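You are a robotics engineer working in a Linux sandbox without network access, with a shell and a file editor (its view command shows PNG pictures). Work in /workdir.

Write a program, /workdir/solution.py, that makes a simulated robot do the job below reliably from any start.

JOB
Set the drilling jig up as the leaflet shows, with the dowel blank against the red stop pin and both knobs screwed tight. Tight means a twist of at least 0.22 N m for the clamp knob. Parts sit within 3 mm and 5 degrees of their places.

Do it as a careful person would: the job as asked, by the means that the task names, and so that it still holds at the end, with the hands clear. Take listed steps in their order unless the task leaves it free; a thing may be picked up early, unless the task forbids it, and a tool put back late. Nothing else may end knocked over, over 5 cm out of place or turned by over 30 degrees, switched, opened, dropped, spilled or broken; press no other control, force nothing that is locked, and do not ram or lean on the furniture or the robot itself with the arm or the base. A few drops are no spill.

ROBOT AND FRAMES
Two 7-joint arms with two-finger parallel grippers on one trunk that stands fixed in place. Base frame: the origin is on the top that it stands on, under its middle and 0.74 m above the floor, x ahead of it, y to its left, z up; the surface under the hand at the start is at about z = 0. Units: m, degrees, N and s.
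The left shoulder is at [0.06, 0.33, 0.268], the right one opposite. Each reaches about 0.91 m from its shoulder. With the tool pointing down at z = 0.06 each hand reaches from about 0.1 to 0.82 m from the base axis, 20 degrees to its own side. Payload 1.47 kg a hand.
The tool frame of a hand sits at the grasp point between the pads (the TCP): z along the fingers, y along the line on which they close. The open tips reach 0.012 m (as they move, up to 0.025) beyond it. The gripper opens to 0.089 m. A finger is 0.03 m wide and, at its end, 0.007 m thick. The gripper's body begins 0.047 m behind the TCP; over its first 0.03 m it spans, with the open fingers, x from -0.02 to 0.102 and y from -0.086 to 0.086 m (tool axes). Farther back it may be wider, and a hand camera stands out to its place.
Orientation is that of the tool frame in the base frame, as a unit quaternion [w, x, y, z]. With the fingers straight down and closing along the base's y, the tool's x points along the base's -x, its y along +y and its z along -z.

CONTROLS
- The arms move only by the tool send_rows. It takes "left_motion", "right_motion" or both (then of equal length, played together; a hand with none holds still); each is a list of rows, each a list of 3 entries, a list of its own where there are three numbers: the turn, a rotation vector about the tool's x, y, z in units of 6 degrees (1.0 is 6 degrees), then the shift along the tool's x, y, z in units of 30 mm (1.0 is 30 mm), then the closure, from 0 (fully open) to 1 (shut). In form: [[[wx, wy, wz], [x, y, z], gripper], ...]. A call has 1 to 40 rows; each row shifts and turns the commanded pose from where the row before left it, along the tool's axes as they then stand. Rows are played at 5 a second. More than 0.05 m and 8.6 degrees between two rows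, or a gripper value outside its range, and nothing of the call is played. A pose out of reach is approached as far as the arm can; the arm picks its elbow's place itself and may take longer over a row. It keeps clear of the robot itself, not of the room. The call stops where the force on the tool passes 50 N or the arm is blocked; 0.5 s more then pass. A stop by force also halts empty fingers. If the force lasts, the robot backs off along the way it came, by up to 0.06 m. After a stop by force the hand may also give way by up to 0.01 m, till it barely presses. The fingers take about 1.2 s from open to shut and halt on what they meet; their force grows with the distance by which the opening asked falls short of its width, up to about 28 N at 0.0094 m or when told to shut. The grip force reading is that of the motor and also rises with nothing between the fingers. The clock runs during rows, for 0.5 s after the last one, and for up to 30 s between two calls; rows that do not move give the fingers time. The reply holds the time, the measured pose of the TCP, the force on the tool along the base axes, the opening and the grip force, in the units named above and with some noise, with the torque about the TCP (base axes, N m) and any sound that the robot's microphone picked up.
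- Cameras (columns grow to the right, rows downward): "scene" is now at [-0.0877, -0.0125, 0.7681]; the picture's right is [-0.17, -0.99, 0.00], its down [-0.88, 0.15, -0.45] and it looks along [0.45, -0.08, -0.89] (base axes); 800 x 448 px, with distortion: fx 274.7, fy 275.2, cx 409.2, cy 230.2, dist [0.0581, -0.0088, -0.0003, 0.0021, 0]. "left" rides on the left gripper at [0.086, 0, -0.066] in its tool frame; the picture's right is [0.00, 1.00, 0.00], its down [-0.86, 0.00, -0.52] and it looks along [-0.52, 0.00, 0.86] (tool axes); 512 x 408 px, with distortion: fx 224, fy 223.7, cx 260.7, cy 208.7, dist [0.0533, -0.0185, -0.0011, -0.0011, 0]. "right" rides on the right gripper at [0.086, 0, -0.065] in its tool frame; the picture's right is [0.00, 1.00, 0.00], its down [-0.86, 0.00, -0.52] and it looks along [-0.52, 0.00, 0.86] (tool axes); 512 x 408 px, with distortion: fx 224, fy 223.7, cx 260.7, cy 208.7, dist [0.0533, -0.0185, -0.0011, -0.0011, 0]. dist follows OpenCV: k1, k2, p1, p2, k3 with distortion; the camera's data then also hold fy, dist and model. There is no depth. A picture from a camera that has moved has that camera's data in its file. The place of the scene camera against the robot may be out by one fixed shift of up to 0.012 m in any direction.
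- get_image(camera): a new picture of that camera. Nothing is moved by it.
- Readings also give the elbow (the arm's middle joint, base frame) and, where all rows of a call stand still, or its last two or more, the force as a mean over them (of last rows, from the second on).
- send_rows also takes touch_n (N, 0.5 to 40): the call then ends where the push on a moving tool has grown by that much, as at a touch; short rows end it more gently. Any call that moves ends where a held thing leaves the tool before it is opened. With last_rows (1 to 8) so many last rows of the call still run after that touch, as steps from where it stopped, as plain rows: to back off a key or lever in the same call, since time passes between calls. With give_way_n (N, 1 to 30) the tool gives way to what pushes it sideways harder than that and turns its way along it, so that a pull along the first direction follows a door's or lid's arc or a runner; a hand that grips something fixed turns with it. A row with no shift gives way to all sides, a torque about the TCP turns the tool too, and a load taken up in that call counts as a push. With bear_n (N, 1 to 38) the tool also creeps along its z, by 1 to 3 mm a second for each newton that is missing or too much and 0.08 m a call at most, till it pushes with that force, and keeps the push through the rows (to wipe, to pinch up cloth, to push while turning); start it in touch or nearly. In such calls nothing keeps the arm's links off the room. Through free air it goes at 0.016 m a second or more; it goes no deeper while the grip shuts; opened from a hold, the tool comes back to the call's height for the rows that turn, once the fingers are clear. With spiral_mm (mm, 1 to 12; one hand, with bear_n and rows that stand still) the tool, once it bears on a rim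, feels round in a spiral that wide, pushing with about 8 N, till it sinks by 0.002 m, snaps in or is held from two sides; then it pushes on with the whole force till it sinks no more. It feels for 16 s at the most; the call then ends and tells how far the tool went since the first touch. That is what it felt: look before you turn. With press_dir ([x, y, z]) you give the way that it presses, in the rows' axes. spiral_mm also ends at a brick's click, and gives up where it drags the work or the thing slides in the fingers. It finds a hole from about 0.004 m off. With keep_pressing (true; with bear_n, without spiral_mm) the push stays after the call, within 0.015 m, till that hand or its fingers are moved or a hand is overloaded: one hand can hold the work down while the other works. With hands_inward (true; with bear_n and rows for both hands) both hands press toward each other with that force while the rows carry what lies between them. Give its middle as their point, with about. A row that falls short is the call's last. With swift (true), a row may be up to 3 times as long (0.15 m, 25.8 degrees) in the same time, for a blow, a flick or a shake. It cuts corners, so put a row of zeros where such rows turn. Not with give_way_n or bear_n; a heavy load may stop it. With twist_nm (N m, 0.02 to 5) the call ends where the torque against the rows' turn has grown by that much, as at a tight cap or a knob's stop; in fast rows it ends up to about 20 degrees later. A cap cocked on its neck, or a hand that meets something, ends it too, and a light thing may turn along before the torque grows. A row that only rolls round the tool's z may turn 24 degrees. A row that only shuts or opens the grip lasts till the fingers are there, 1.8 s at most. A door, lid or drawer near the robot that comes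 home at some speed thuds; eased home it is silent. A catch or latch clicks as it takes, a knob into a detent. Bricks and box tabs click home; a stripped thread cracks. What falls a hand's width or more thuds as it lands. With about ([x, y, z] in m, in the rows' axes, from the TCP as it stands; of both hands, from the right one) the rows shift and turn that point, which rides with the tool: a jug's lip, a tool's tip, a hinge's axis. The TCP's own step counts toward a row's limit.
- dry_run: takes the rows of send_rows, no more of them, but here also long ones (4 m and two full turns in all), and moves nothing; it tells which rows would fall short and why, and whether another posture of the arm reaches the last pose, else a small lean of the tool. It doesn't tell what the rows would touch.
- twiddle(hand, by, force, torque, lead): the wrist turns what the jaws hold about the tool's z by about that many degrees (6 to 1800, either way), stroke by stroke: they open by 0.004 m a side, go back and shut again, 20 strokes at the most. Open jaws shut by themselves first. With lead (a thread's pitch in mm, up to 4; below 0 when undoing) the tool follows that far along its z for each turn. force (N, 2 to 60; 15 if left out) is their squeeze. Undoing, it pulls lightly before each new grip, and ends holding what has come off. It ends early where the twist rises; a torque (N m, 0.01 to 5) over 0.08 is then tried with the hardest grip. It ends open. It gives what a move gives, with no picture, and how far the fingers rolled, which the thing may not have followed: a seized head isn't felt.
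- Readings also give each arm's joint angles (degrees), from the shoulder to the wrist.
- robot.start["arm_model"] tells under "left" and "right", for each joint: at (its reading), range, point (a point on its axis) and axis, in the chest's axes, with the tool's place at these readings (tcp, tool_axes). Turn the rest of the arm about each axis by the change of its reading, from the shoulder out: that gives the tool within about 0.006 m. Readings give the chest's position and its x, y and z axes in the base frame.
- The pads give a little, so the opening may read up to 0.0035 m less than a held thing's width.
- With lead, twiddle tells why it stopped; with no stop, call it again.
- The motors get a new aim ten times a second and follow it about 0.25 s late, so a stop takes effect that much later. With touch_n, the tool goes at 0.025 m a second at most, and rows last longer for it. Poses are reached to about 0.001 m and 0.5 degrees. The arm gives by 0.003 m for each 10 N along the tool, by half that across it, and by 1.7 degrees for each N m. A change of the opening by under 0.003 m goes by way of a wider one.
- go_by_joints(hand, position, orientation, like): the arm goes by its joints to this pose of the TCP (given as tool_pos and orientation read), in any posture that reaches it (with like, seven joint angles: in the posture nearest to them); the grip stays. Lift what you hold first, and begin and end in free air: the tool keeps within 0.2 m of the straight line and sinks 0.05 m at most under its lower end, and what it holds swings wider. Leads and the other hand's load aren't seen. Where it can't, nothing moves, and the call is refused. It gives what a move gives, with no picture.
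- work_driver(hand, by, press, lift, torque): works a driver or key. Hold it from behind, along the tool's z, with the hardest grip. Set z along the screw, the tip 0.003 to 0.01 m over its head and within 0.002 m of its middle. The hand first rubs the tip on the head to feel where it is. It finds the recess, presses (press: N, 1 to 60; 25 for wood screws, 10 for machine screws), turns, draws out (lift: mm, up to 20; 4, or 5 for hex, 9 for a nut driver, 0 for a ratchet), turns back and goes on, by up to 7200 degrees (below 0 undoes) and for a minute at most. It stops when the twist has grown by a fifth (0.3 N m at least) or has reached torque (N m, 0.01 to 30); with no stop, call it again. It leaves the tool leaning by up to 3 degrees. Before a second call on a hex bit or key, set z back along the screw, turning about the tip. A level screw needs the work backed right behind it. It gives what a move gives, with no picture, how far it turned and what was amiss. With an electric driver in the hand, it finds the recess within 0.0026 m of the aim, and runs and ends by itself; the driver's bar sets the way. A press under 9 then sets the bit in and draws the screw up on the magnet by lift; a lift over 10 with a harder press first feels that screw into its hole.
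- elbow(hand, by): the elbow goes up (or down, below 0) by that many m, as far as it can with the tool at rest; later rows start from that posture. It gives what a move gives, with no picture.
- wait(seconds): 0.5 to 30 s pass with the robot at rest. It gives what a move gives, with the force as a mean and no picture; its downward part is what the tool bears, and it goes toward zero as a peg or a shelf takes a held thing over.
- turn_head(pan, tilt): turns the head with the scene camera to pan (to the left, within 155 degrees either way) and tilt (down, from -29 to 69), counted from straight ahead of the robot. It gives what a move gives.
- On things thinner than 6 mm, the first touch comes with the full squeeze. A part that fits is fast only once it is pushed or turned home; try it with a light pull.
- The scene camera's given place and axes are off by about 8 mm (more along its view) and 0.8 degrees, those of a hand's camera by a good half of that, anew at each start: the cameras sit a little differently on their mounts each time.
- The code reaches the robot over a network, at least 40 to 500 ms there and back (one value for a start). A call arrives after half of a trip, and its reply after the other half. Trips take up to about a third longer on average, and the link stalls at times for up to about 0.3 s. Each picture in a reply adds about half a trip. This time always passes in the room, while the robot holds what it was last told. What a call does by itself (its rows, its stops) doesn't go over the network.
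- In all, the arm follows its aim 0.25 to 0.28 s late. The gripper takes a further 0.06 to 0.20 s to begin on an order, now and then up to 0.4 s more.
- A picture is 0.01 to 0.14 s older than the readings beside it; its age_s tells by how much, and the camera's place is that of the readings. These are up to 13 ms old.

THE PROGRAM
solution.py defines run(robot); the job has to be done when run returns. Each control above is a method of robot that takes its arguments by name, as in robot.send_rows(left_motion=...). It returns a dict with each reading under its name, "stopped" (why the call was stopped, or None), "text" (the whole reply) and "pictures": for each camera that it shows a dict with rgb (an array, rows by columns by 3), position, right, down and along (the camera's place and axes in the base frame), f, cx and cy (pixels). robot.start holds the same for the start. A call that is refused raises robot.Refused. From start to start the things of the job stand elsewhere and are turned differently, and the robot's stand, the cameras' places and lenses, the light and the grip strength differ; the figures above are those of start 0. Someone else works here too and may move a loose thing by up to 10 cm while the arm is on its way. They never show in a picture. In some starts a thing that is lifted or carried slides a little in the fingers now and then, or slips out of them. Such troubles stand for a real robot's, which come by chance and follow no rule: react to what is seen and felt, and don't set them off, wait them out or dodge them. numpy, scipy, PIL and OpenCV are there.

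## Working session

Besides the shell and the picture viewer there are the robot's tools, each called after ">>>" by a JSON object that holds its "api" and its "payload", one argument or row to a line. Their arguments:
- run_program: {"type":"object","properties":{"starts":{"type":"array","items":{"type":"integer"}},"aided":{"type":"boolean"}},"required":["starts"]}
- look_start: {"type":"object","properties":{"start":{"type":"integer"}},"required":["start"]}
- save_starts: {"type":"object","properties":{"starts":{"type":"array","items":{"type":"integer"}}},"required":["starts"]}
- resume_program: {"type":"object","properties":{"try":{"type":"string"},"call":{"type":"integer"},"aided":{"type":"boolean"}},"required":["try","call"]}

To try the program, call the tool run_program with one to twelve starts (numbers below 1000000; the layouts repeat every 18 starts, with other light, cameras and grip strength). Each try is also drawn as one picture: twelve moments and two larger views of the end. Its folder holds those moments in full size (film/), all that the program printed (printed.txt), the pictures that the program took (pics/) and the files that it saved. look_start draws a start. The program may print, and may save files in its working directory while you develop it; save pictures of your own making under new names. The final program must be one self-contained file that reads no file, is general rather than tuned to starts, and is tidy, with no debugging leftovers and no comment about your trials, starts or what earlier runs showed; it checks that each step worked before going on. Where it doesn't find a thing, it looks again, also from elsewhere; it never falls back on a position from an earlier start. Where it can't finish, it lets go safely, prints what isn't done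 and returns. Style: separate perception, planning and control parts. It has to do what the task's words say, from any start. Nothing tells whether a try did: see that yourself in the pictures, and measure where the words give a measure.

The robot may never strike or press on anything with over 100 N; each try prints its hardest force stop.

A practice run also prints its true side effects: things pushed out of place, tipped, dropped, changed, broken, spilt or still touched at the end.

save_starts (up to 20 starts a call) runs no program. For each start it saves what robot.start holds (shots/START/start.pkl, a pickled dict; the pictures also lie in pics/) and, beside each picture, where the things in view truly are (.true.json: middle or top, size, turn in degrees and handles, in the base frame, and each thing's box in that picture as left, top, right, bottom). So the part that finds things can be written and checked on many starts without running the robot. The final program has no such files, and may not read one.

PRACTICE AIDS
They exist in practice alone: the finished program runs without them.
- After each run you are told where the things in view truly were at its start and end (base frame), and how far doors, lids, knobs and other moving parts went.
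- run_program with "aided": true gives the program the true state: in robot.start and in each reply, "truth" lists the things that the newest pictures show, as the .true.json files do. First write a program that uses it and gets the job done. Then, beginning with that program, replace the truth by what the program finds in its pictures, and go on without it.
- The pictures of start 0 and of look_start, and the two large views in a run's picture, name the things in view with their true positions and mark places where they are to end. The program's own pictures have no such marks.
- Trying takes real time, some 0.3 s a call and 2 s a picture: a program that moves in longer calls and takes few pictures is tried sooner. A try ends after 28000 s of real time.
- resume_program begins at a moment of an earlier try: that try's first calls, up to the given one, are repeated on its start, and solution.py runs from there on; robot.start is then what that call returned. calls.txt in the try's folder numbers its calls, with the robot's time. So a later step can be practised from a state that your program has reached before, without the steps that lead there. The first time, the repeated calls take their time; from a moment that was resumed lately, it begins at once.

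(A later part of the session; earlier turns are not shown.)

```bash
cd /workdir && cat src/i_hand.py src/j_crew.py
```

```text
# ======================================================================================================================
# Control
# ======================================================================================================================

class Trouble(Exception):
    """A move or a look didn't come off as planned."""


class Refusal(Trouble):
    """A move can't be made at all."""


class Defeat(Exception):
    """There is nothing left to try."""


class Hand:
    """One arm with its gripper and camera. Both hands share one dictionary with the latest readings."""

    def __init__(self, robot, readings, side):
        self.robot, self.readings, self.side = robot, readings, side
        self.arm = ArmModel(readings["arm_model"][side], np.array(readings["chest position"]))
        self.camera = Camera(readings["pictures"][side], self.tool)
        self.aim, self.closure = self.tool, 0.0
        self.load, self.grip, self.width = None, None, None  # the part held, its pose in the tool's frame, its width

    def reading(self, name):
        return np.array(self.readings[f"{self.side}_{name}"], float)

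    @property
    def tool(self):
        return pose(self.reading("tool_pos"), Rotation.from_quat(np.roll(self.reading("orientation"), -1)).as_matrix())

    @property
    def joints(self):
        return self.reading("joint angles") * DEG

    @property
    def gap(self):
        return float(self.reading("finger_gap"))

    def call(self, control, **arguments):
        """Runs one of the robot's controls, and tells why it stopped early, if it did."""
        try:
            reply = getattr(self.robot, control)(**arguments)
        except self.robot.Refused as refusal:
            raise Refusal(f"the {self.side} arm refused a move: {refusal}") from None
        self.readings.update(reply)
        if self.load is not None and self.gap < self.width - 7 * MM:
            part, self.load, self.aim = self.load, None, self.tool
            part.lose(self.tool[:3, 3])
            raise Trouble(f"the {part.kind.name} slipped out of the {self.side} hand")
        return reply["stopped"]

    def send(self, rows, **options):
        """Plays rows of shift (m) and turn (rad) in the tool's axes, and keeps track of the pose they aim at."""
        motion = [[list(row[3:] / (6 * DEG)), list(row[:3] / 0.03), self.closure] for row in np.array(rows, float)]
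        stopped = self.call("send_rows", **{f"{self.side}_motion": motion}, **options)
        for row in rows:
            self.aim = self.aim @ nudge(row)
        if stopped or "bear_n" in options or separation(self.aim, self.tool)[0] > 6 * MM:
            self.aim = self.tool
        return stopped

    def rest(self, rows=2):
        self.send(np.zeros((rows, 6)))

    def rows_to(self, target, shares):
        """Rows that take the tool along the straight way to the target, through these shares of it."""
        way = inverse(self.aim) @ target
        turn = Rotation.from_matrix(way[:3, :3]).as_rotvec()
        return [(share - before) * np.r_[Rotation.from_rotvec(-before * turn).apply(way[:3, 3]), turn]
                for before, share in zip(np.r_[0, shares], shares)]

    def glide(self, target, step=0.02):
        """Moves the tool straight to the target through free air, easing in and out."""
        for _ in range(2):
            distance, angle = separation(self.aim, target)
            count = int(np.ceil(1.6 * max(distance / step, angle / (7 * DEG)))) + 1
            shares = (1 - np.cos(np.linspace(0, np.pi, min(count, 38) + 1)[1:])) / 2
            if stopped := self.send(self.rows_to(target, shares) + [np.zeros(6)] * 2):
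                raise Trouble(f"the {self.side} hand was {stopped}")
            if separation(self.tool, target)[0] < 2 * MM or np.linalg.norm(self.reading("wrist_force")) > 3:
                break
            self.aim = self.tool
        self.check_arrival(target)

    def check_arrival(self, target):
        distance, angle = separation(self.tool, target)
        if distance > 4 * MM or angle > 3 * DEG:
            raise Trouble(f"the {self.side} hand fell short of its place")

    def feel(self, target, step, force):
        """Moves the tool straight toward the target by so much a row, and tells whether it touched something."""
        while True:
            count = max(int(np.ceil(separation(self.aim, target)[0] / step)), 1)
            rows = self.rows_to(target, np.arange(1, count + 1) / count) + [np.zeros(6)]
            if self.send(rows[:40], touch_n=force):
                return True
            if count < 40:
                self.check_arrival(target)
                return False

    def wiggle(self):
        """Bears down and feels round in a small spiral, until what the hand holds sinks or is held from two sides."""
        self.send(np.zeros((5, 6)), bear_n=6, spiral_mm=3, press_dir=list(-self.aim[2, :3]))

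    def tug(self):
        """Pulls lightly upward, and tells whether what the hand holds stays where it is."""
        start = self.tool[2, 3]
        for _ in range(10):
            self.send(self.rows_to(shifted(self.aim, 1.5 * MM * UP), [1.0]) + [np.zeros(6)] * 3)
            if self.reading("wrist_force")[2] < -3.5:
                return True
            if self.tool[2, 3] > start + 4 * MM:
                break
        return False

    def screw(self, point, angle, step, **options):
        """Turns the tool clockwise about the vertical through a point, and tells whether it was stopped."""
        count = int(np.ceil(angle / step - 1e-6))
        turn = upright(z=-PITCH * MM * angle / count / (2 * np.pi), yaw=-angle / count)
        way = inverse(self.aim) @ pose(point) @ turn @ pose(-point) @ self.aim
        return self.send([np.r_[way[:3, 3], Rotation.from_matrix(way[:3, :3]).as_rotvec()]] * count + [np.zeros(6)],
                         **options)

    def roll_back(self, target):
        """Rolls the open hand back to the target, and sets it right if it has strayed."""
        angle = yaw_of(inverse(self.aim) @ target)
        count = int(abs(angle) / (22 * DEG)) + 1
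        if stopped := self.send([np.r_[0, 0, 0, 0, 0, angle / count]] * count + [np.zeros(6)] * 2):
            raise Trouble(f"the {self.side} hand was {stopped}")
        distance, angle = separation(self.tool, target)
        if distance > 1.5 * MM or angle > 2 * DEG:
            self.aim = self.tool
            self.glide(target)

    def swing(self, route):
        """Goes by the joints through the postures, in legs so short that the arm can only take the planned way.

        Where the robot refuses even a very short leg, the tool goes straight over it instead.
        """
        for start, goal in zip([self.joints] + route, route):
            leg, done = 1 / np.ceil(np.max(np.abs(goal - start) / LONGEST_LEG) + 1e-9), 0.0
            while done < 0.999:
                shares = dict.fromkeys(min(done + length * leg, 1.0) for length in (1, 0.5, 1.4, 0.75, 0.25))
                done = next((share for share in shares if self.reach(start + share * (goal - start))), None)
                if done is None:
                    done = min(shares)
                    self.glide(self.arm.tool(start + done * (goal - start)))
        self.rest()

    def reach(self, joints):
        """Goes to a nearby posture, and tells whether the robot would."""
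        tool = self.arm.tool(joints)
        try:
            stopped = self.call("go_by_joints", hand=self.side, position=list(tool[:3, 3]), like=list(joints / DEG),
                                orientation=list(np.roll(Rotation.from_matrix(tool[:3, :3]).as_quat(), 1)))
        except Refusal:
            return False
        self.aim = self.tool if stopped else tool
        if stopped:
            raise Trouble(f"the {self.side} arm was {stopped}")
        return True

    def open_to(self, gap):
        closure = float(np.clip(1 - gap / FULL_GAP, 0, 1))
        if closure != self.closure:
            self.closure = closure
            self.rest()

    def shut_on(self, width):
        """Grips with all its force, and tells whether a thing of this width is between the fingers."""
        self.open_to(width - 0.015)
        if self.reading("grasp_force") < 15:
            self.rest()
        return abs(self.gap - width + 1 * MM) < 3 * MM

    def balls(self):
        """The balls that fill the hand and what it holds, in the tool's frame."""
        held = [] if self.load is None else [load_balls(self.load.kind.shape, self.grip)]
        return np.vstack([hand_balls(self.gap), *held])

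    def bulk(self, joints=None):
        """The balls that fill the whole arm, in this posture or the present one."""
        return np.vstack([self.arm.column, self.arm.balls(self.joints if joints is None else joints, self.balls())])

    def view(self, picture, other):
        """A picture of this hand's camera, with both arms where they are now."""
        links = self.bulk()[:len(COLUMN_BALLS) + FIRST_WRIST_BALL]
        return View(picture["rgb"], self.camera, self.tool, [(finger_shape(self.gap), self.tool)],
                    np.vstack([links, other.bulk()]))


LONGEST_LEG = DEG * np.array([45, 35, 45, 35, 60, 50, 200])


class Crew:
    """Both hands at work in the room: one moves while the other waits out of its way."""

    def __init__(self, robot, room):
        self.robot, self.room, self.readings = robot, room, dict(robot.start)
        self.hands = {side: Hand(robot, self.readings, side) for side in ("right", "left")}
        self.right, self.left = self.hands.values()

    def other(self, hand):
        return self.left if hand is self.right else self.right

    def look(self, hand):
        return hand.view(self.robot.get_image(camera=hand.side)["pictures"][hand.side], self.other(hand))

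    def look_from_head(self):
        picture = self.robot.get_image(camera="scene")["pictures"]["scene"]
        return View(picture["rgb"], Camera(picture, np.eye(4)), np.eye(4),
                    balls=np.vstack([hand.bulk() for hand in self.hands.values()]))

    def planner(self, hand):
        """Plans for the hand as if the other arm were out of the way."""
        return Planner(hand.arm, self.room.solids(hand.load), self.other(hand).arm.fixed_balls)

    def go(self, hand, joints):
        """Takes the arm to a posture by a free way."""
        planner = Planner(hand.arm, self.room.solids(hand.load, passing=True), self.other(hand).bulk())
        route = planner.route(hand.joints, joints, hand.balls())
        dbg(' go', hand.side, fmt(hand.arm.tool(joints)), np.round(joints / DEG), 'route', route and len(route))  #dbg
        if route is None:
            raise Refusal(f"there is no free way for the {hand.side} arm")
        hand.swing(route)

    def make_way(self, hand, postures):
        """Has the other arm wait high on its own side, clear of the hand's way through the postures and of the jig."""
        other = self.other(hand)
        way = np.vstack([np.linspace(*leg, 4) for leg in zip([hand.joints, *postures], postures)])
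        passing, working = (np.vstack([hand.arm.balls(joints, hand.balls()) for joints in some]) for some in (way, postures))
        passing = np.vstack([passing[passing[:, 3] > 0.012],
                             [(*carry(self.room.base, (x, 0, z)), 0.04) for x in (-0.1, 0.1) for z in (0.2, 0.35)]])
        joints, costs = waiting_postures(self.planner(other))
        staying = costs.min() + (-1 if effort(joints, other.joints).min() < 0.15 else 30)
        free = ball_gaps(other.arm.balls(joints, hand_balls(FULL_GAP))[:, 2:], hand.bulk()).min(1) > 0.025
        joints, costs = np.vstack([joints[free], other.joints]), np.r_[costs[free], staying]
        best, least = None, np.inf
        for posture, cost in sorted(zip(joints, costs + effort(joints, other.joints)), key=lambda option: option[1]):
            if cost < least:
                balls = other.arm.balls(posture, hand_balls(FULL_GAP))[1:]
                cost += 20 * max(0.12 - ball_gaps(balls[2:], passing).min(), 0)
                cost += 400 * max(0.028 - ball_gaps(balls, working).min(), 0)
                best, least = (posture, cost) if cost < least else (best, least)
        if effort(best, other.joints) > 0.01:
            self.go(other, best)

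    def withdraw(self, hand):
        """Lifts the hand, and what it holds, straight up until it is above all that stands round it."""
        lowest_point = carry(hand.tool, hand.balls()[:, :3])[:, 2].min()
        if (rise := self.room.hover(hand.tool) + 0.004 - lowest_point) > 2 * MM:
            hand.glide(shifted(hand.aim, rise * UP), 0.012)

    def release(self, hand):
        part, hand.load = hand.load, None
        part.lose((hand.tool @ hand.grip)[:3, 3])
        hand.open_to(hand.width + 0.008)

    def free_hands(self):
        """Leaves both hands empty and above the things on the table; a held part is first lowered until it rests."""
        for hand in self.hands.values():
            with suppress(Trouble):
                if hand.load is not None:
                    hand.feel(shifted(hand.aim, -hand.aim[2, 3] * UP), 2 * MM, 3)
            with suppress(Trouble):
                if hand.load is not None:
                    self.release(hand)
                elif hand.reading("grasp_force") > 5:
                    hand.open_to(hand.gap + 0.008)
                self.withdraw(hand)

    def park(self):
        """Leaves both hands empty and high on their own sides."""
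        if self.room.base is not None:
            self.free_hands()
            for hand in self.hands.values():
                with suppress(Trouble):
                    self.make_way(hand, [hand.joints])

    def look_at(self, hand, point, height, heading, most=6.0):
        """A picture of the point from about this height and heading, or None if the arm can't easily take one."""
        planner, options = self.planner(hand), []
        for tool, cost in viewpoints(point, height, heading):
            if stance := planner.stance([tool], hand_balls(FULL_GAP), hand.joints):
                options.append((stance[0] + cost, stance[1][0]))
        cost, joints = min(options, key=lambda option: option[0], default=(np.inf, None))
        if cost > most:
            dbg(' no view', hand.side, point, height, heading, cost)  #dbg
            return None
        try:
            self.make_way(hand, [joints])
            hand.open_to(FULL_GAP)
            self.go(hand, joints)
        except Refusal:
            return None
        return self.look(hand)
```

```bash
cd /workdir && cat src/k_job.py; grep -E "NONE|LOOP" tmp/mc_c.txt; wc -l tmp/mc_c.txt
```

```text
# ======================================================================================================================
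# The job
# ======================================================================================================================

# Where each hand looks first: the point from the jig's middle, and the tool's height and heading.
SURVEY = {"right": [(0.1, 0, 0.3, 0), (0, 0, 0.17, -90), (0, 0, 0.17, -20), (0, 0, 0.17, 50), (0, -0.05, 0.3, 90),
                    (0.08, -0.27, 0.3, 90), (-0.1, -0.27, 0.3, 0), (-0.1, 0, 0.3, 0)],
          "left": [(-0.05, 0.25, 0.3, 0), (0.12, 0.25, 0.3, 0), (0, 0.05, 0.3, 90), (0, 0, 0.17, 70),
                   (0, 0, 0.17, -20), (0, 0, 0.17, -110)]}


class Scout:
    """Takes the hands' cameras round the table, and keeps the room up to date with what they show."""

    def __init__(self, crew):
        self.crew, self.room = crew, crew.room
        self.sides = itertools.cycle((0, 25, -25))

    def tour(self, hand, rise=0.0):
        found = [self.crew.look_at(hand, self.room.base[:2, 3] + (x, y), height + rise, heading)
                 for x, y, height, heading in SURVEY[hand.side]]
        return [view for view in found if view]

    def glance(self):
        """Finds the jig, the leaflets and the wall roughly, before the arms move."""
        crew, room = self.crew, self.room
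        for turn in (None, (-10, 55), (-35, 55), (15, 60), (0, 69)):
            if turn:
                crew.right.call("turn_head", pan=turn[0], tilt=turn[1])
            views = [crew.look(crew.right), crew.look(crew.left), crew.look_from_head()]
            room.base = find_base(views)
            if room.base is not None:
                room.leaflets = find_leaflets(views)
                reached = min(y - radius for _, y, _, radius in crew.right.bulk())
                room.wall = find_wall(views[:1], room.base, room.fixtures()) or reached - 2 * room.doubt
                return
        raise Trouble("the jig is nowhere to be seen")

    def measure(self, hand, base_known):
        """Pictures from a tour of the hand, which also serve to set its camera and the jig's place right."""
        views = []
        for rise in (0.0, 0.04, 0.08):
            views += self.tour(hand, rise)
            base = calibrate(views, self.room.base, base_known) if views else None
            if base is not None:
                self.room.base = base
                return views
        raise Trouble(f"the {hand.side} camera doesn't show the jig well enough")

    def survey(self):
        crew, room = self.crew, self.room
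        self.glance()
        views = self.measure(crew.right, False)
        room.wall, room.doubt = find_wall(views, room.base, room.fixtures()) or room.wall, 0.0
        views += self.measure(crew.left, True)
        leaflets = [(frame, 1) for frame in find_leaflets(views)] + [(frame, 0) for frame in room.leaflets]
        room.leaflets = [frame for frame, _ in distinct(leaflets, 0.4)]
        for kind in dict.fromkeys(part.kind for part in room.parts):
            found = find_parts(views, kind, kind.lying(level=kind.perch * MM), room.area, room.things())
            dbg(' found', kind.name, *[fmt(f) + ' %.2f' % s for f, s in found[:3]])  #dbg
            frames = [frame for frame, score in found if score > kind.sure]
            for part, frame in zip([part for part in room.parts if part.kind is kind], frames):
                part.frame = frame
                self.note_holder(part, views)

    def note_holder(self, part, views):
        """Adds the rest under the dowel, or the stand round the pin, to the things in the room."""
        below = upright(*part.frame[:2, 3], 0, yaw_of(part.frame))
        if part.kind is DOWEL:
            self.room.holders.append(Part(DOWEL_REST, frame=below))
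        if part.kind is PIN:
            frame, _ = pinpoint(views, PIN_STAND, below, 0.003, np.pi, self.room.things())
            self.room.holders.append(Part(PIN_STAND, frame=frame))

    def around(self, point, turns):
        """Pictures of a point, from headings that are turned by these angles from the arm's own."""
        views = []
        for hand in sorted(self.crew.hands.values(), key=lambda hand: np.linalg.norm(hand.tool[:3, 3] - point)):
            bearing = np.arctan2(*(point - hand.arm.shoulder)[1::-1]) / DEG
            for turn in turns[len(views):]:
                views += filter(None, [self.crew.look_at(hand, point, 0.2, bearing + turn, 9)])
        return views

    def follow_pushed(self, part, views, point):
        """Finds the loose things near a point again that the part may have pushed as it fell."""
        for other in self.room.loose(part):
            blockers = self.room.things(other)
            known = Fit(views, other.kind, other.frame, blockers)
            if np.linalg.norm(known.middle - point) < 0.2 and known.sight > 1.0 and not known.credible:
                frame, score = pinpoint(views, other.kind, other.frame, 0.035, 30 * DEG, blockers)
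                dbg(' pushed?', other.kind.name, fmt(inverse(other.frame) @ frame), round(known.score, 2), round(score, 2))  #dbg
                if score > max(known.score + 0.1, other.kind.sure - 0.1):
                    other.frame = frame

    def plain_fits(self, part, views, area):
        """Fits in the area for the ways in which the part can rest squarely on the table or on the jig."""
        kind, room, blockers = part.kind, self.room, self.room.things(part)
        jig = carry(room.base, BASE.corners)[:, :2]
        jig = np.c_[np.maximum(jig.min(0), np.min(area, 1)), np.minimum(jig.max(0), np.max(area, 1))]
        places = [(area, 0, {kind.perch}), (jig, PLATE_TOP, {part.seat[2], part.entry})]
        fits = []
        for where, ground, perches in places[:1 + np.all(np.diff(jig) > 0.02)]:
            rests = [kind.lying(level=level * MM) for level in {ground} | perches]
            for rest in rests + [kind.lying(tumble, ground * MM) for tumble in kind.tumbles]:
                fits += [Fit(views, kind, frame, blockers) for frame, score in find_parts(views, kind, rest, where, blockers)
                         if score > 0.3 and room.allows(part, frame)]
        return sorted(fits, key=lambda fit: -fit.evidence)

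    def spot(self, part, views, area):
        """The best fit of the part in the area as close pictures show it, or None."""
        kind, blockers = part.kind, self.room.things(part)

        def free_fits(frames):
            return [Fit(views, kind, frame, blockers, free=True) for frame in frames if self.room.allows(part, frame)]

        fits = self.plain_fits(part, views, area)
        fits += free_fits(loosened(views, kind, fit.frame, blockers) for fit in fits[:4])
        for lead in leads(views, kind, area, blockers)[:8 if kind.colour == "grey" else 3]:
            if not any(fit.convincing for fit in fits):
                fits += free_fits(find_askew(views, kind, lead, blockers))
        dbg(' spot', kind.name, *[fmt(f.frame) + ' %.2f %.1f' % (f.score, f.sight) for f in sorted(fits, key=lambda f: -f.evidence)[:3]])  #dbg
        return max((fit for fit in fits if fit.credible), key=lambda fit: fit.evidence, default=None)

    def examine(self, part, point, reach=0.15):
        """Looks closely for the part round a point, each time from other sides, and tells whether it is there."""
        views = self.around(point, np.array([-60, 0, 60]) + next(self.sides))
        if not views:
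            return False
        if part.kind is not DOWEL and self.room.over_jig(point) and self.confirm(part, views):
            return True
        self.follow_pushed(part, views, point)
        fit = self.spot(part, views, [(max(middle - reach, low), min(middle + reach, high))
                                      for middle, (low, high) in zip(point, self.room.area)])
        if fit and not fit.convincing and np.linalg.norm((fit.middle - point)[:2]) > 0.07 and reach > 0.1:
            return self.examine(part, fit.middle, 0.06)
        part.frame = fit and fit.frame
        return fit is not None

    def seek(self, part):
        """Finds a part again: where it was last known to be, and else all over the table."""
        crew, room, kind = self.crew, self.room, part.kind
        if part.trail is not None and self.examine(part, part.trail):
            return
        for rise in (0.0, 0.04):
            views = self.tour(crew.right, rise) + self.tour(crew.left, rise)
            points = [(pose(fit.middle), fit.evidence) for fit in self.plain_fits(part, views, room.area)]
            points = distinct(points, 0.1)[:3] + [(pose(lead), -1) for lead in leads(views, kind, room.area, room.things(part))[:3]]
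            if any(self.examine(part, point[:3, 3], 0.08) for point, _ in distinct(points, 0.07)):
                return
        raise Defeat(f"the {kind.name} is nowhere to be seen")

    def sits(self, part, views, seat):
        """Whether the pictures show the part within 3 mm and 5 degrees of the seat."""
        frame, score = find_seated(views, part.kind, seat, self.room.things(part))
        distance, angle = separation(frame, seat)
        dbg(' placed', part.kind.name, fmt(inverse(seat) @ frame), round(score, 2))  #dbg
        return score > 0.36 and distance < 3 * MM and (angle if part.kind.period > 90 else tilt_of(frame)) < 5 * DEG

    def confirm(self, part, views):
        """Counts the part as seated if the pictures show it there; a knob, if it is at the start of its thread."""
        seat = self.room.seat(part)
        if part.kind is KNOB:
            seat[2, 3] = (THREAD_START - PITCH / 2) * MM
        if views and self.sits(part, views, seat):
            part.frame, part.seated = seat, True
        return part.seated


class Fitter:
    """Moves one part with one hand, as a transfer lays down."""

    def __init__(self, crew, part, transfer):
        self.crew, self.room, self.hand = crew, crew.room, crew.hands[transfer.side]
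        self.part, self.kind, self.transfer = part, part.kind, transfer

    def approach(self):
        start = self.transfer.start
        self.crew.make_way(self.hand, [*start.postures, *self.transfer.goal.postures])
        self.hand.open_to(start.opening)
        self.crew.go(self.hand, start.postures[0])

    def reach_down(self, tool):
        """Lowers the open hand from above to this pose."""
        hand = self.hand
        hand.glide(backed_off(tool, hand.aim[2, 3] - tool[2, 3]))
        if hand.feel(tool, 4 * MM, 5):
            raise Trouble(f"the {hand.side} hand met something on its way to the {self.kind.name}")

    def pick(self):
        hand, part, kind, transfer = self.hand, self.part, self.kind, self.transfer
        self.approach()
        above, view, expected = hand.aim, self.crew.look(hand), transfer.start.frame
        frame, score = pinpoint([view], kind, expected, 0.006, turn_step(kind.shape), self.room.things(part))
        dbg(' seen', fmt(frame), fmt(inverse(expected) @ frame), round(score, 2), 'sight', round(sight_of([view], kind, expected, self.room.things(part)), 2))  #dbg
        part.lose(carry(expected, kind.middle))
        if sight_of([view], kind, expected, self.room.things(part)) < 0.3:
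            frame = expected
        elif score < kind.sure - (0.14 if separation(frame, expected)[0] < 2.5 * MM else 0):
            raise Trouble(f"the {kind.name} isn't where it was")
        tool = frame @ inverse(transfer.grip)
        self.reach_down(tool)
        if not hand.shut_on(transfer.width):
            raise Trouble(f"the {hand.side} hand missed the {kind.name}")
        hand.load, hand.grip, hand.width = part, inverse(hand.tool) @ frame, hand.gap
        hand.grip[1, 3] = transfer.grip[1, 3]
        transfer.start.frame = frame
        hand.glide(shifted(hand.aim, (above[2, 3] - tool[2, 3]) * UP), 0.012)

    def check_grip(self):
        """Sees how the part sits in the fingers now, and tells whether that is still about as planned."""
        hand = self.hand
        view = self.crew.look(hand)
        frame, score = find_in_hand(view, self.kind, view.tool @ hand.grip, ())
        hand.grip = inverse(view.tool) @ frame
        slide, swing = separation(hand.grip, self.transfer.grip)
        return slide < 0.012 and swing < 14 * DEG

    def lower(self, goal, entry):
        """Lowers the held part to the goal, feeling its way in from the entry's height, and tells if it got there."""
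        hand = self.hand

        def tool_at(height):
            return shifted(goal, (height - goal[2, 3]) * UP) @ inverse(hand.grip)

        def height():
            dbg('   at', np.round((inverse(goal) @ hand.tool @ hand.grip)[:3, 3] / MM, 1), 'entry', round((entry - goal[2, 3]) / MM, 1))  #dbg
            return (hand.tool @ hand.grip)[2, 3]

        hand.glide(tool_at(max(height(), entry + 8 * MM)))
        if hand.feel(tool_at(entry + 5 * MM), 4 * MM, 4):
            return False
        below = tool_at(goal[2, 3] - 8 * MM)
        hand.feel(below, 1.2 * MM, 3)
        for slack in (min(2 * MM, entry - goal[2, 3] - 2.5 * MM), 1.5 * MM):
            if height() < goal[2, 3] + slack:
                break
            hand.wiggle()
            hand.feel(shifted(hand.aim, (below[2, 3] - hand.aim[2, 3]) * UP), 1.2 * MM, 3)
        return height() < goal[2, 3] + 2 * MM

    def insert(self):
        """Puts the held part in its seat."""
        hand, seat = self.hand, self.transfer.goal.frame
        for _ in range(3):
            if not self.check_grip():
                raise Trouble(f"the {self.kind.name} has slid in the {hand.side} hand")
            if self.kind is DOWEL:
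                done = self.lay_against_pin(seat)
            elif self.kind is KNOB:
                done = self.start_thread(seat)
            else:
                done = self.lower(seat, self.part.entry * MM)
            if done:
                return
            self.crew.withdraw(hand)
        raise Trouble(f"the {self.kind.name} won't go into its seat")

    def lay_against_pin(self, seat):
        hand, lengthwise = self.hand, self.room.base[:3, 0]
        if not self.lower(shifted(seat, 4 * MM * lengthwise), self.part.entry * MM):
            return False
        hand.glide(shifted(hand.aim, 0.7 * MM * UP))
        return hand.feel(shifted(hand.aim, -14 * MM * lengthwise), 0.6 * MM, 3)

    def start_thread(self, seat):
        """Sets the knob on its stud, turns it under a light push, and tries with a light pull that it has caught."""
        hand = self.hand
        if not self.lower(shifted(seat, (THREAD_START * MM - seat[2, 3]) * UP), STUD_TOP * MM):
            return False
        hand.screw((hand.tool @ hand.grip)[:3, 3], self.transfer.goal.stroke, 8 * DEG, bear_n=4, twist_nm=SNUG)
        return hand.tug()

    def set_down(self, goal):
        """Puts the held part down on the table, or back where it came from."""
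        hand, in_stand = self.hand, self.kind is PIN and tilt_of(goal) < 5 * DEG
        self.check_grip()
        if not self.lower(goal, goal[2, 3] + (12 if in_stand else 5) * MM):
            raise Trouble(f"something is in the way of the {self.kind.name}")
        self.crew.release(hand)
        self.crew.withdraw(hand)
        self.part.frame = goal

    def deliver(self):
        """Takes the held part to its goal, or else back. Gives pictures of it if it has been put in its seat."""
        crew, hand, transfer = self.crew, self.hand, self.transfer
        try:
            crew.go(hand, transfer.goal.postures[0])
            if not transfer.to_seat:
                self.set_down(transfer.goal.frame)
                return []
            self.insert()
        except Trouble:
            if hand.load is not None:
                crew.withdraw(hand)
                crew.go(hand, transfer.start.postures[0])
                self.set_down(transfer.start.frame)
            raise
        crew.release(hand)
        near = crew.look(hand)
        crew.withdraw(hand)
        return [near, crew.look(hand)]

    def tighten(self):
        """Runs the knob down its stud stroke by stroke, then turns it slowly until the twist says it is tight."""
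        hand, stand, width = self.hand, self.transfer.start, self.transfer.width
        stud, tool = stand.frame[:3, 3], stand.frame @ inverse(self.transfer.grip)
        self.approach()
        self.reach_down(tool)
        twists, turned = [], 0.0
        while turned < 2 * np.pi * ((THREAD_START - self.part.seat[2]) / PITCH + 2):
            if not hand.shut_on(width):
                raise Trouble(f"the {hand.side} hand missed the {self.kind.name}")
            if twists:
                preload = float(np.clip(hand.reading("ft_torque")[2], -0.2, 0.2))
                stopped = hand.screw(stud, min(stand.stroke, 56 * DEG), 1.5 * DEG, twist_nm=twists.pop(0) - preload)
                if stopped and "torque" in stopped:
                    break
            elif stopped := hand.screw(stud, stand.stroke, 8 * DEG, twist_nm=SNUG):
                twists = list(TIGHT)
            turned += separation(hand.tool, tool)[1]
            hand.open_to(width + 0.009)
            hand.roll_back(tool)
        else:
            raise Trouble(f"the {self.kind.name} doesn't come tight")
        dbg(' tight after', round(turned / 2 / np.pi, 2), 'turns')  #dbg
        hand.open_to(width + 0.009)
        near = self.crew.look(hand)
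        self.crew.withdraw(hand)
        return [near, self.crew.look(hand)]


# Twists (N m): the one at which a knob has met its washer, and those tried next, all well over the 0.22 asked for.
SNUG, TIGHT = 0.12, (0.4, 0.36, 0.32, 0.3)


class Job:
    """The leaflet's steps, one after the other."""

    def __init__(self, robot):
        self.room = Room()
        self.crew = Crew(robot, self.room)
        self.scout = Scout(self.crew)
        self.balked = []  # the hands and tool poses that came to nothing

    def plan(self, part, task):
        """The transfer that a mover finds for this task, or None."""
        arms = {side: hand.arm for side, hand in self.crew.hands.items()}
        joints = {side: hand.joints for side, hand in self.crew.hands.items()}
        movers = (Mover(self.room, part, arms, joints, self.balked, thorough) for thorough in (False, True))
        return next(filter(None, map(task, movers)), None)

    def advance(self, part):
        """Brings the part one transfer nearer to its seat."""
        if part.frame is None:
            return self.scout.seek(part)
        transfer = self.plan(part, Mover.best)
        if transfer is None:
            part.lose(part.frame[:3, 3])
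            raise Trouble(f"no hand can take the {part.kind.name} to its place")
        fitter, balks = Fitter(self.crew, part, transfer), len(self.balked)
        self.balked += transfer.holds()
        fitter.pick()
        self.scout.confirm(part, fitter.deliver())
        if part.frame is None:
            raise Trouble(f"the {part.kind.name} doesn't show in its seat")
        del self.balked[balks:]

    def tighten(self, part):
        transfer = self.plan(part, Mover.turning)
        if transfer is None:
            raise Trouble(f"no hand can turn the {part.kind.name}")
        self.balked += transfer.holds()
        views, seat = Fitter(self.crew, part, transfer).tighten(), self.room.seat(part)
        if not (self.scout.sits(part, views, seat) or self.scout.sits(part, self.scout.around(seat[:3, 3], (-50, 50)), seat)):
            raise Trouble(f"the {part.kind.name} is stuck above its washer")
        part.frame, part.tight = seat, True

    def persist(self, step, done, tries):
        """Does a step until it is done, with the hands freed after each trouble."""
        for _ in range(tries):
            if done():
                return
            dbg('==', checkpoint(self), next((part.kind.name for part in self.room.parts if not part.done), ''))  #dbg
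            try:
                step()
            except Trouble as trouble:
                print(f"{trouble}; trying again")
                dbg('!!', trouble)  #dbg
                self.crew.free_hands()
        if not done():
            raise Defeat("too many tries came to nothing")

    def run(self):
        try:
            if not restore(self):  #dbg
             self.scout.survey()
            for part in self.room.parts:
                self.persist(lambda: self.advance(part), lambda: part.seated, 12)
                self.persist(lambda: self.tighten(part), lambda: part.done, 3)
                self.balked.clear()
        except (Trouble, Defeat) as reason:
            print(f"Giving up: {reason}.")
        self.crew.park()
        undone = [part.kind.name + (" (not tight)" if part.seated else "") for part in self.room.parts if not part.done]
        print("Not done: " + ", ".join(undone) + "." if undone else "The jig is set up, and both knobs are tight.")


def run(robot):
    Job(robot).run()
156 knob (0, 90) [ 377. -347.] gap 76 r4/0 r4/0 r4/0 r4/0 r4/0 r4/0 LOOP (31s)
75 tmp/mc_c.txt
```

```bash
cd /workdir && cat tmp/mc.py && cat tmp/chaos.py && cat dev/tail.py dev/build.py && cat src/g_kin.py
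```

```text
exec(open('tmp/t5.py').read().split("if __name__")[0])
import os,warnings;warnings.filterwarnings('ignore')
def cached(s):
    job=Job(Fake(s));room=job.room;p=f'tmp/room{s}.pkl'
    if not os.path.exists(p):
        r=make(s).room;pickle.dump((r.base,r.leaflets,r.wall,[q.frame for q in r.parts],{{'pin stand': 'stop pin', 'dowel rest': 'dowel blank'}[h.kind.name]: h.frame for h in r.holders}),open(p,'wb'))
    room.base,room.leaflets,room.wall,F,Hd=pickle.load(open(p,'rb'));room.doubt=0
    for q,f in zip(room.parts,F): q.frame=f
    set_holders(room,Hd)
    return job
def set_holders(room,Hd):
    room.holders=[Part(h,frame=Hd[k.name]) for k,h in ((PIN,PIN_STAND),(DOWEL,DOWEL_REST)) if k.name in Hd]
def case(seed,idx=None):
    rng=np.random.default_rng(seed);s=seed%18;job=cached(s);room=job.room
    i=rng.integers(11) if idx is None else idx
    if room.parts[i].frame is None: return None
    for q in room.parts[:i]: q.frame,q.seated=room.seat(q),True
    p=room.parts[i];k=p.kind;o=p.frame[:3,3]
    rests=[(0,0),*k.tumbles][1 if k is PIN else 0:]
    for _ in range(500):
        t=rests[rng.integers(len(rests))]
        xy=o[:2]+rng.normal(size=2)*(0.03 if k in (DOWEL,BRIDGE,BACKER,CRADLE) else 0.07)
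        yaw=yaw_of(p.frame)+rng.normal()*0.1 if k is DOWEL else rng.uniform(0,2*np.pi)
        f=k.squared(upright(*xy,0,yaw)@k.lying(t))
        pts=carry(f,np.vstack([k.shape.corners,k.shape.points,*[r[0] for r in k.shape.rods]]))
        S=[behind((0,1,0),room.wall),behind((-1,0,0),-room.back)]+[x for sh,fr in room.things(p,True) for x in solids_of(sh,fr,0)]
        d=Obstacles(S).distances(pts).min()
        if d>0 and xy[0]>-0.02 and (d<0.004 or rng.random()<0.25): break
    p.frame=f;return job,p,t,d
def chain(job,p,verbose=False):
    o=[];t0=time.process_time()
    for n in range(6):
        T=job.plan(p,Mover.best)
        if T is None: o.append('NONE');break
        g=inverse(T.grip)
        o.append('%s%.0f/%.0f'%(T.side[0],T.cost,slant_of(T.start.frame@g)/DEG))
        if verbose: print('  ',T.side,fmt(T.start.frame@g),np.round(T.start.postures[1]/DEG),'->',fmt(T.goal.frame@g),np.round(T.goal.postures[1]/DEG),fmt(T.goal.frame))
        if T.to_seat: break
        p.frame=p.kind.squared(T.goal.frame)
    else: o.append('LOOP')
    return ' '.join(o)+' (%.0fs)'%(time.process_time()-t0)
if __name__=='__main__':
    for a in sys.argv[1:]:
        if a=='-v': continue
        seed,idx=(list(map(int,a.split(':')))+[None])[:2]
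        c=case(seed,idx)
        if c: job,p,t,d=c;print(a,p.kind.name.split()[-1],t,np.round(p.frame[:2,3]/MM),'gap %.0f'%(d/MM),chain(job,p,'-v' in sys.argv),flush=True)

# ---- development only: forced drops ----
_CH = {}
_WEIGHTS = np.array([1, 1, 2, 2, 1.2, 1, 1, 1, 1, 1, 1.0])
_NDROPS = 4
def _due(hand, phase):
    part = hand.load
    if part is not None and _CH['plan'].get(part) == phase:
        del _CH['plan'][part]
        return True
    return False
def _drop(hand, phase):
    rng, part = _CH['rng'], hand.load
    dbg('XX drop', part.kind.name, phase, fmt(hand.tool @ hand.grip))
    gap = min(hand.width + 0.007, FULL_GAP)
    tilt = rng.uniform(-1, 1) * (5 if part.kind in (DOWEL, BRIDGE) else 20) * DEG * (phase != 'descent' or 0.4)
    side = rng.normal(size=2) * (0.006 if phase == 'carry' else 0.0015)
    rows = [[[0, tilt / 3 / (6 * DEG), 0], [0, 0, 0], hand.closure]] * 3
    rows += [[[0, 0, 0], [side[0] / 0.03, side[1] / 0.03, -0.03], 1 - gap / FULL_GAP]] * 3 + [[[0, 0, 0], [0, 0, 0], 1 - gap / FULL_GAP]] * 2
    hand.readings.update(hand.robot.send_rows(**{hand.side + '_motion': rows}))
    hand.aim = hand.tool
    hand.rest(4)
    dbg('XX still held')
_glide, _reach, _feel, _lower, _spot, _persist = Hand.glide, Hand.reach, Hand.feel, Fitter.lower, Scout.spot, Job.persist
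def glide(self, target, step=0.02):
    rise = target[2, 3] - self.aim[2, 3]
    if rise > 0.03 and _due(self, 'lift'):
        _glide(self, shifted(self.aim, min(rise, _CH['rng'].uniform(0.025, 0.07)) * UP), step); _drop(self, 'lift')
    _glide(self, target, step)
def swing(self, route, _swing=Hand.swing):
    if _due(self, 'carry'):
        way = [self.joints] + route; k = _CH['rng'].integers(len(route))
        _swing(self, route[:k] + [way[k] + _CH['rng'].uniform(0.1, 0.9) * (way[k + 1] - way[k])]); _drop(self, 'carry')
    _swing(self, route)
def lower(self, goal, entry):
    if _due(self.hand, 'descent'):
        h = self.hand
        z = _CH['rng'].uniform(entry + 0.01, max((h.tool @ h.grip)[2, 3], entry + 0.011))
        h.glide(shifted(goal, (z - goal[2, 3]) * UP) @ inverse(h.grip)); _drop(h, 'descent')
    return _lower(self, goal, entry)
def spot(self, part, views, area):
    t0 = _time.process_time()
    f = _spot(self, part, views, area)
    key = part.kind.name.split()[-1]
    dbg('XX spot cpu %.0f' % (_time.process_time() - t0), f is not None and np.round(f.middle / MM), 'truth', [(np.round(np.array(t['centre']) / MM), np.round(np.array(t['foot_top_z']) / MM), t['yaw']) for t in _CH['truth'].values() if t['name'].endswith(key)])
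    return f
def look(self, hand):
    r = self.robot.get_image(camera=hand.side)
    if 'truth' in r:
        names = {t['name'] for t in r['truth']}
        _CH['truth'] = {k: t for k, t in _CH['truth'].items() if t['name'] not in names}
        _CH['truth'].update({(t['name'], i): t for i, t in enumerate(r['truth'])})
    return hand.view(r['pictures'][hand.side], self.other(hand))
def persist(self, step, done, tries):
    try: _persist(self, step, done, tries)
    except Defeat as e:
        dbg('!! XX DEFEAT', e); print('DEFEAT', e)
        self.crew.free_hands(); raise
def advance(self, part, _advance=Job.advance):
    _advance(self, part)
Hand.glide, Hand.swing, Fitter.lower, Scout.spot, Crew.look, Job.persist = glide, swing, lower, spot, look, persist
def run(robot):
    job = Job(robot)
    rng = _CH['rng'] = np.random.default_rng(int(np.asarray(robot.start['pictures']['scene']['rgb']).sum()))
    parts = job.room.parts
    picks = rng.choice(11, _NDROPS, replace=False, p=_WEIGHTS / _WEIGHTS.sum())
    _CH['plan'] = {} if _STATE is not None else {parts[i]: rng.choice(['lift', 'carry', 'descent'], p=[0.4, 0.3, 0.3]) for i in picks}
    _CH['truth'] = {}
    dbg('XX plan', [(parts.index(p), str(ph)) for p, ph in _CH['plan'].items()])
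    job.run()


# ---- development only: recording of calls and log ----
import pickle as _pickle, time as _time, traceback as _tb
np.set_printoptions(precision=2, suppress=True, linewidth=200)
_FILES = {}
def dbg(*a):
    if 'log' in _FILES: _FILES['log'].write(' '.join(map(str, a)) + '\n'); _FILES['log'].flush()
    elif _FILES.get('echo'): print(*a)
def fmt(f):
    import warnings; warnings.filterwarnings('ignore', 'Gimbal')
    r = Rotation.from_matrix(f[:3, :3]).as_euler('ZYX', degrees=True)
    return '[%.1f %.1f %.1f | %.1f %.1f %.1f]' % (*(f[:3, 3] * 1000), *r)
def _pack(reply):
    out = dict(reply)
    out['pictures'] = {c: dict(p, rgb=cv2.imencode('.png', np.asarray(p['rgb']))[1].tobytes()) for c, p in reply.get('pictures', {}).items()}
    return out
class _Recorder:
    def __init__(self, robot):
        self.robot, self.start, self.Refused, self.n = robot, robot.start, robot.Refused, 0
        if _STATE is not None: self.start, self.n = _STATE['start'], _STATE['n']
        self.first = dict(self.start, pictures={c: dict(p, rgb=np.zeros((2, 2, 3), np.uint8)) for c, p in self.start['pictures'].items()})
        self.file = open('calls.pkl', 'wb'); _pickle.dump(('start', {}, _pack(self.start)), self.file)
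        self.cpu = _time.process_time()
    def __getattr__(self, name):
        def control(**k):
            self.n += 1
            cpu = _time.process_time() - self.cpu
            try: r = getattr(self.robot, name)(**k)
            except self.Refused as e:
                _pickle.dump((name, k, str(e)), self.file); self.file.flush(); dbg('  #%d' % self.n, name, 'REFUSED', e, np.round(k.get('like', []))); raise
            _pickle.dump((name, k, _pack(r)), self.file); self.file.flush()
            side = k.get('hand') or k.get('camera') or ('left' if 'left_motion' in k else 'right')
            o = {a: b for a, b in k.items() if a not in ('press_dir', 'hand', 'camera', 'left_motion', 'right_motion', 'position', 'orientation', 'like')}
            line = '  #%d %s %s' % (self.n, name[:5], side[0].upper())
            if cpu > 1: line += ' cpu%.0f' % cpu
            if side + '_tool_pos' in r:
                q = r[side + '_orientation']
                J = np.array(r[side + '_joint angles'])
                line += ' t%.0f %s gap%.1f F%s M%s J%s' % (r['time_s'], fmt(pose(r[side + '_tool_pos'], Rotation.from_quat(q[1:] + q[:1]).as_matrix())), r[side + '_finger_gap'] * 1000, r[side + '_wrist_force'], r[side + '_ft_torque'], np.round(J).astype(int).tolist())
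                if 'like' in k and np.abs(J - k['like']).max() > 6: line += ' OFF%s' % np.round(J - k['like'])
                if side + '_motion' in k: line += ' n%d' % len(k[side + '_motion'])
            line = line.replace(', ', ' ')
            notes = [l.split('; the commanded')[0] for l in r['text'].split('\n') if 'joints allow' not in l and not l.startswith(('left_', 'right_', 'time_s', 'chest', 'head pan'))] if name != 'get_image' else []
            notes = [l.replace('the force on the tool changed by as much as was asked', 'TOUCH').replace('stopped in ', '').replace(' (left hand)', '').replace(' (right hand)', '') for l in notes]
            dbg(line, str(o).replace("'", '')[:70] if o else '', *notes)
            self.cpu = _time.process_time()
            return r
        return control
def checkpoint(job):
    r, n = job.room, job.crew.robot.n
    _pickle.dump(dict(n=n, start=job.crew.robot.first, base=r.base, wall=r.wall, leaflets=r.leaflets, holders={{'pin stand': 'stop pin', 'dowel rest': 'dowel blank'}[h.kind.name]: h.frame for h in r.holders},
        parts=[(p.frame, p.seated, p.trail, p.tight) for p in r.parts], hands={s: (h.camera.mount, h.closure) for s, h in job.crew.hands.items()}), open('state_%d.pkl' % n, 'wb'))
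    return n
def restore(job):
    if _STATE is None: return False
    r, S = job.room, _STATE
    r.base, r.wall, r.leaflets, r.doubt = S['base'], S['wall'], S['leaflets'], 0.0
    r.holders = [Part(h, frame=S['holders'][k.name]) for k, h in ((PIN, PIN_STAND), (DOWEL, DOWEL_REST)) if k.name in S['holders']]
    for p, st in zip(r.parts, S['parts']):
        p.frame, p.seated, p.trail, p.tight = (tuple(st) + (False,))[:4]
        if isinstance(p.trail, tuple): p.trail = p.trail[0]
    job.crew.readings.update({k: v for k, v in job.crew.robot.robot.start.items() if k != 'pictures'})
    for s, h in job.crew.hands.items():
        h.camera.mount, h.closure = S['hands'][s]; h.aim = h.tool
    job.crew.right.rest(1)
    for h in job.crew.hands.values(): h.aim = h.tool
    return True
_run = run
def run(robot):
    _FILES['log'] = open('log.txt', 'w')
    t = _time.time()
    try: _run(_Recorder(robot))
    except SystemExit as e: dbg('EXIT', e); print(e)
    except Exception: dbg(_tb.format_exc()); print(_tb.format_exc()[-300:])
    dbg('real s', round(_time.time() - t), 'cpu', round(_time.process_time()))
import glob,sys,re,base64
final='final' in sys.argv
extra=[a for a in sys.argv[1:] if a.endswith('.py')]
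state=[a for a in sys.argv[1:] if a.endswith('.pkl')]
s=''.join(open(f).read() for f in sorted(glob.glob('src/*.py')))
if final:
    s=''.join(l for l in s.splitlines(True) if not l.rstrip().endswith('#dbg')).replace('\n             self.scout.survey()','\n            self.scout.survey()')
else:
    s+=''.join(open(f).read() for f in extra)+open('dev/tail.py').read()
    s+='import base64 as _b\n_STATE = '+('_pickle.loads(_b.b64decode(%r))\n'%base64.b64encode(open(state[0],'rb').read()) if state else 'None\n')
open('solution.py','w').write(s)
compile(s,'solution.py','exec')
print(len(s.splitlines()),'lines; longest',max(map(len,s.splitlines())))

# ======================================================================================================================
# Planning
# ======================================================================================================================

def hand_balls(gap):
    """Balls (x, y, z, radius) that fill the hand at this opening, in the tool's frame."""
    half, tip = gap / 2 / MM, tip_reach(gap) / MM
    side = [(x, half + 3.5, tip - 4, 4) for x in (-11, -4, 4, 11)] + [(x, half + 3.5, tip, 0) for x in (-15, 15)]
    side += [(x, half + 6.5, tip - back, 7) for x in (-8, 0, 8) for back in (14, 24, 34)]
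    side += [(0, half + 6, tip - 48, 14), (0, 44 + 0.68 * half, tip - 78, 13), (0, 26 + 0.84 * half, tip - 63, 11)]
    side += [(0, 33, -68, 21), (0, 25, -95, 30), (0, 16, -130, 38), (0, 42, -172, 14)]
    middle = [(0, 0, -68, 21), (-47, 0, -92, 18), (-47, 0, -114, 18), (92, 0, -80, 21), (60, 0, -105, 12),
              (0, 0, -180, 41), (0, 0, -220, 43), (0, 0, -255, 45)]
    return np.array(side + [(x, -y, z, r) for x, y, z, r in side] + middle) * MM


def moved_balls(balls, origin, axes):
    centres = origin[..., None, :] + balls[:, :3] @ np.swapaxes(axes, -1, -2)
    return np.concatenate([centres, np.broadcast_to(balls[:, 3:], centres.shape[:-1] + (1,))], -1)


def ball_gaps(balls, others):
    """The free distance from each ball to the nearest of the others."""
    squares = (np.sum(balls[..., :3] ** 2, -1)[..., None] + np.sum(others[..., None, :, :3] ** 2, -1)
               - 2 * balls[..., :3] @ np.swapaxes(others[..., :3], -1, -2))
    return np.min(np.sqrt(np.maximum(squares, 0)) - others[..., None, :, 3], -1) - balls[..., 3]


class ArmModel:
    """The kinematics of one arm, with its joints' axes alternately along and across the links, and its bulk."""

    def __init__(self, model, chest):
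        frame, points, axes = np.eye(4), [], []
        for axis, point, reading in zip(np.array(model["axis"]), np.array(model["point"]), model["at"]):
            points.append(carry(frame, point))
            axes.append(frame[:3, :3] @ axis)
            frame = frame @ pose(point) @ nudge(np.r_[0, 0, 0, -axis * reading * DEG]) @ pose(-point)
        in_plane = np.array([1.0, 0.0, 1.0])
        self.signs = np.sign(np.sum(axes, 1))
        self.shoulder = points[0] + chest
        self.upper_arm = (points[3] - points[0]) * in_plane
        self.forearm = (points[5] - points[3]) * in_plane
        self.hand = (carry(frame, model["tcp"]) - points[5]) * in_plane
        self.tool_axes = np.round(frame[:3, :3] @ np.transpose(model["tool_axes"]))
        self.clockwise = self.signs[6] * self.tool_axes[2, 2]
        self.limits = np.array(model["range"]) * DEG
        self.column = COLUMN_BALLS + np.r_[self.shoulder[:2], 0, 0]
        self.fixed_balls = np.vstack([self.column, np.r_[self.shoulder, UPPER_ARM_BALLS[0, 3]]])

    def links(self, joints):
        """The origins and axes of shoulder, elbow, wrist and tool, for one posture or many."""
        q = np.moveaxis(np.asarray(joints) * self.signs, -1, 0)
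        at_shoulder = rot_z(q[0]) @ rot_y(q[1])
        above_elbow = at_shoulder @ rot_z(q[2])
        at_elbow = above_elbow @ rot_y(q[3])
        at_wrist = at_elbow @ rot_z(q[4])
        beyond_wrist = at_wrist @ rot_y(q[5])
        elbow = self.shoulder + above_elbow @ self.upper_arm
        wrist = elbow + at_elbow @ self.forearm
        return [(self.shoulder + 0 * elbow, at_shoulder), (elbow, at_elbow), (wrist, at_wrist),
                (wrist + beyond_wrist @ self.hand, beyond_wrist @ rot_z(q[6]) @ self.tool_axes)]

    def tool(self, joints):
        return pose(*self.links(joints)[-1])

    def balls(self, joints, on_tool):
        """The balls that fill the arm, from the shoulder out, and then the given ones that ride on its tool."""
        groups = [UPPER_ARM_BALLS, ELBOW_BALLS, WRIST_BALLS, on_tool]
        return np.concatenate([moved_balls(group, *link) for link, group in zip(self.links(joints), groups)], -2)

    def margins(self, joints):
        return np.minimum(joints - self.limits[:, 0], self.limits[:, 1] - joints)

    def postures(self, tool, step=10 * DEG):
        """The joint angles that reach a tool pose, for angles of the last joint a step apart."""
        heading = np.arctan2(*(tool[:3, 3] - self.shoulder)[1::-1])
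        across = rot_z(heading)[:, 1] @ tool[:3, :3] @ self.tool_axes.T
        q7 = wrap(np.arctan2(across[0], across[1]) + np.arange(0, 2 * np.pi, step))
        beyond_wrist = tool[:3, :3] @ self.tool_axes.T @ rot_z(-q7)
        span = tool[:3, 3] - beyond_wrist @ self.hand - self.shoulder
        length = np.linalg.norm(span, axis=1)
        upper, fore = np.linalg.norm(self.upper_arm), np.linalg.norm(self.forearm)
        bend = (length ** 2 - upper ** 2 - fore ** 2) / (2 * upper * fore)
        q4 = np.arccos(np.clip(bend, -1, 1)) + np.arctan2(*self.upper_arm[::2]) - np.arctan2(*self.forearm[::2])
        folded, line = self.upper_arm + rot_y(q4) @ self.forearm, span / length[:, None]
        elbow_up = (rot_z(np.arctan2(line[:, 1], line[:, 0]))
                    @ rot_y(np.arccos(line[:, 2]) - np.arctan2(folded[:, 0], folded[:, 2])))
        # The elbow swings round the line from shoulder to wrist until the forearm is square to the sixth axis.
        forearm, sixth = (elbow_up @ rot_y(q4))[..., 2], beyond_wrist[..., 1]
        fixed = np.sum(forearm * line, 1) * np.sum(line * sixth, 1)
        cosine, sine = np.sum(forearm * sixth, 1) - fixed, np.sum(np.cross(line, forearm) * sixth, 1)
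        swing = -fixed / (np.hypot(cosine, sine) + 1e-12)
        solvable = (np.abs(bend) < 1) & (np.abs(swing) < 1)
        found = []
        for side, lean in itertools.product((1, -1), repeat=2):
            angle = np.arctan2(sine, cosine) + side * np.arccos(np.clip(swing, -1, 1))
            a = Rotation.from_rotvec(line * angle[:, None]).as_matrix() @ elbow_up
            b = np.swapaxes(a @ rot_y(q4), 1, 2) @ beyond_wrist
            joints = self.signs * np.c_[
                np.arctan2(lean * a[:, 1, 2], lean * a[:, 0, 2]), lean * np.arccos(np.clip(a[:, 2, 2], -1, 1)),
                np.arctan2(lean * a[:, 2, 1], -lean * a[:, 2, 0]), q4,
                np.arctan2(-b[:, 0, 1], b[:, 1, 1]), np.arctan2(-b[:, 2, 0], b[:, 2, 2]), q7]
            found.append(joints[solvable & np.all(self.margins(joints) > 0, 1)])
        return np.vstack(found)


COLUMN_BALLS = MM * np.array([(0, 0, 0, 66), (0, 0, 40, 64), (0, 0, 75, 64), (0, 0, 100, 58), (0, 0, 130, 53), (0, 0, 170, 53),
                              (0, 0, 215, 53)])
UPPER_ARM_BALLS = MM * np.array([(0, 0, 0, 52), (0, 75, 0, 55), (0, 70, 60, 52), (0, 25, 115, 52), (0, 0, 180, 48),
                                 (0, 0, 235, 48)])
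ELBOW_BALLS = MM * np.array([(0, 40, 0, 52), (0, -10, 0, 52), (0, -68, 0, 48), (-40, -68, 40, 45), (-77, -62, 80, 45),
                             (-77, -10, 90, 48), (-77, 0, 150, 46), (-77, 0, 205, 45)])
WRIST_BALLS = MM * np.array([(0, 0, -90, 45), (0, 45, -55, 42), (0, 62, 0, 44), (0, 0, 0, 45)])

FIRST_WRIST_BALL = len(UPPER_ARM_BALLS) + len(ELBOW_BALLS)
```

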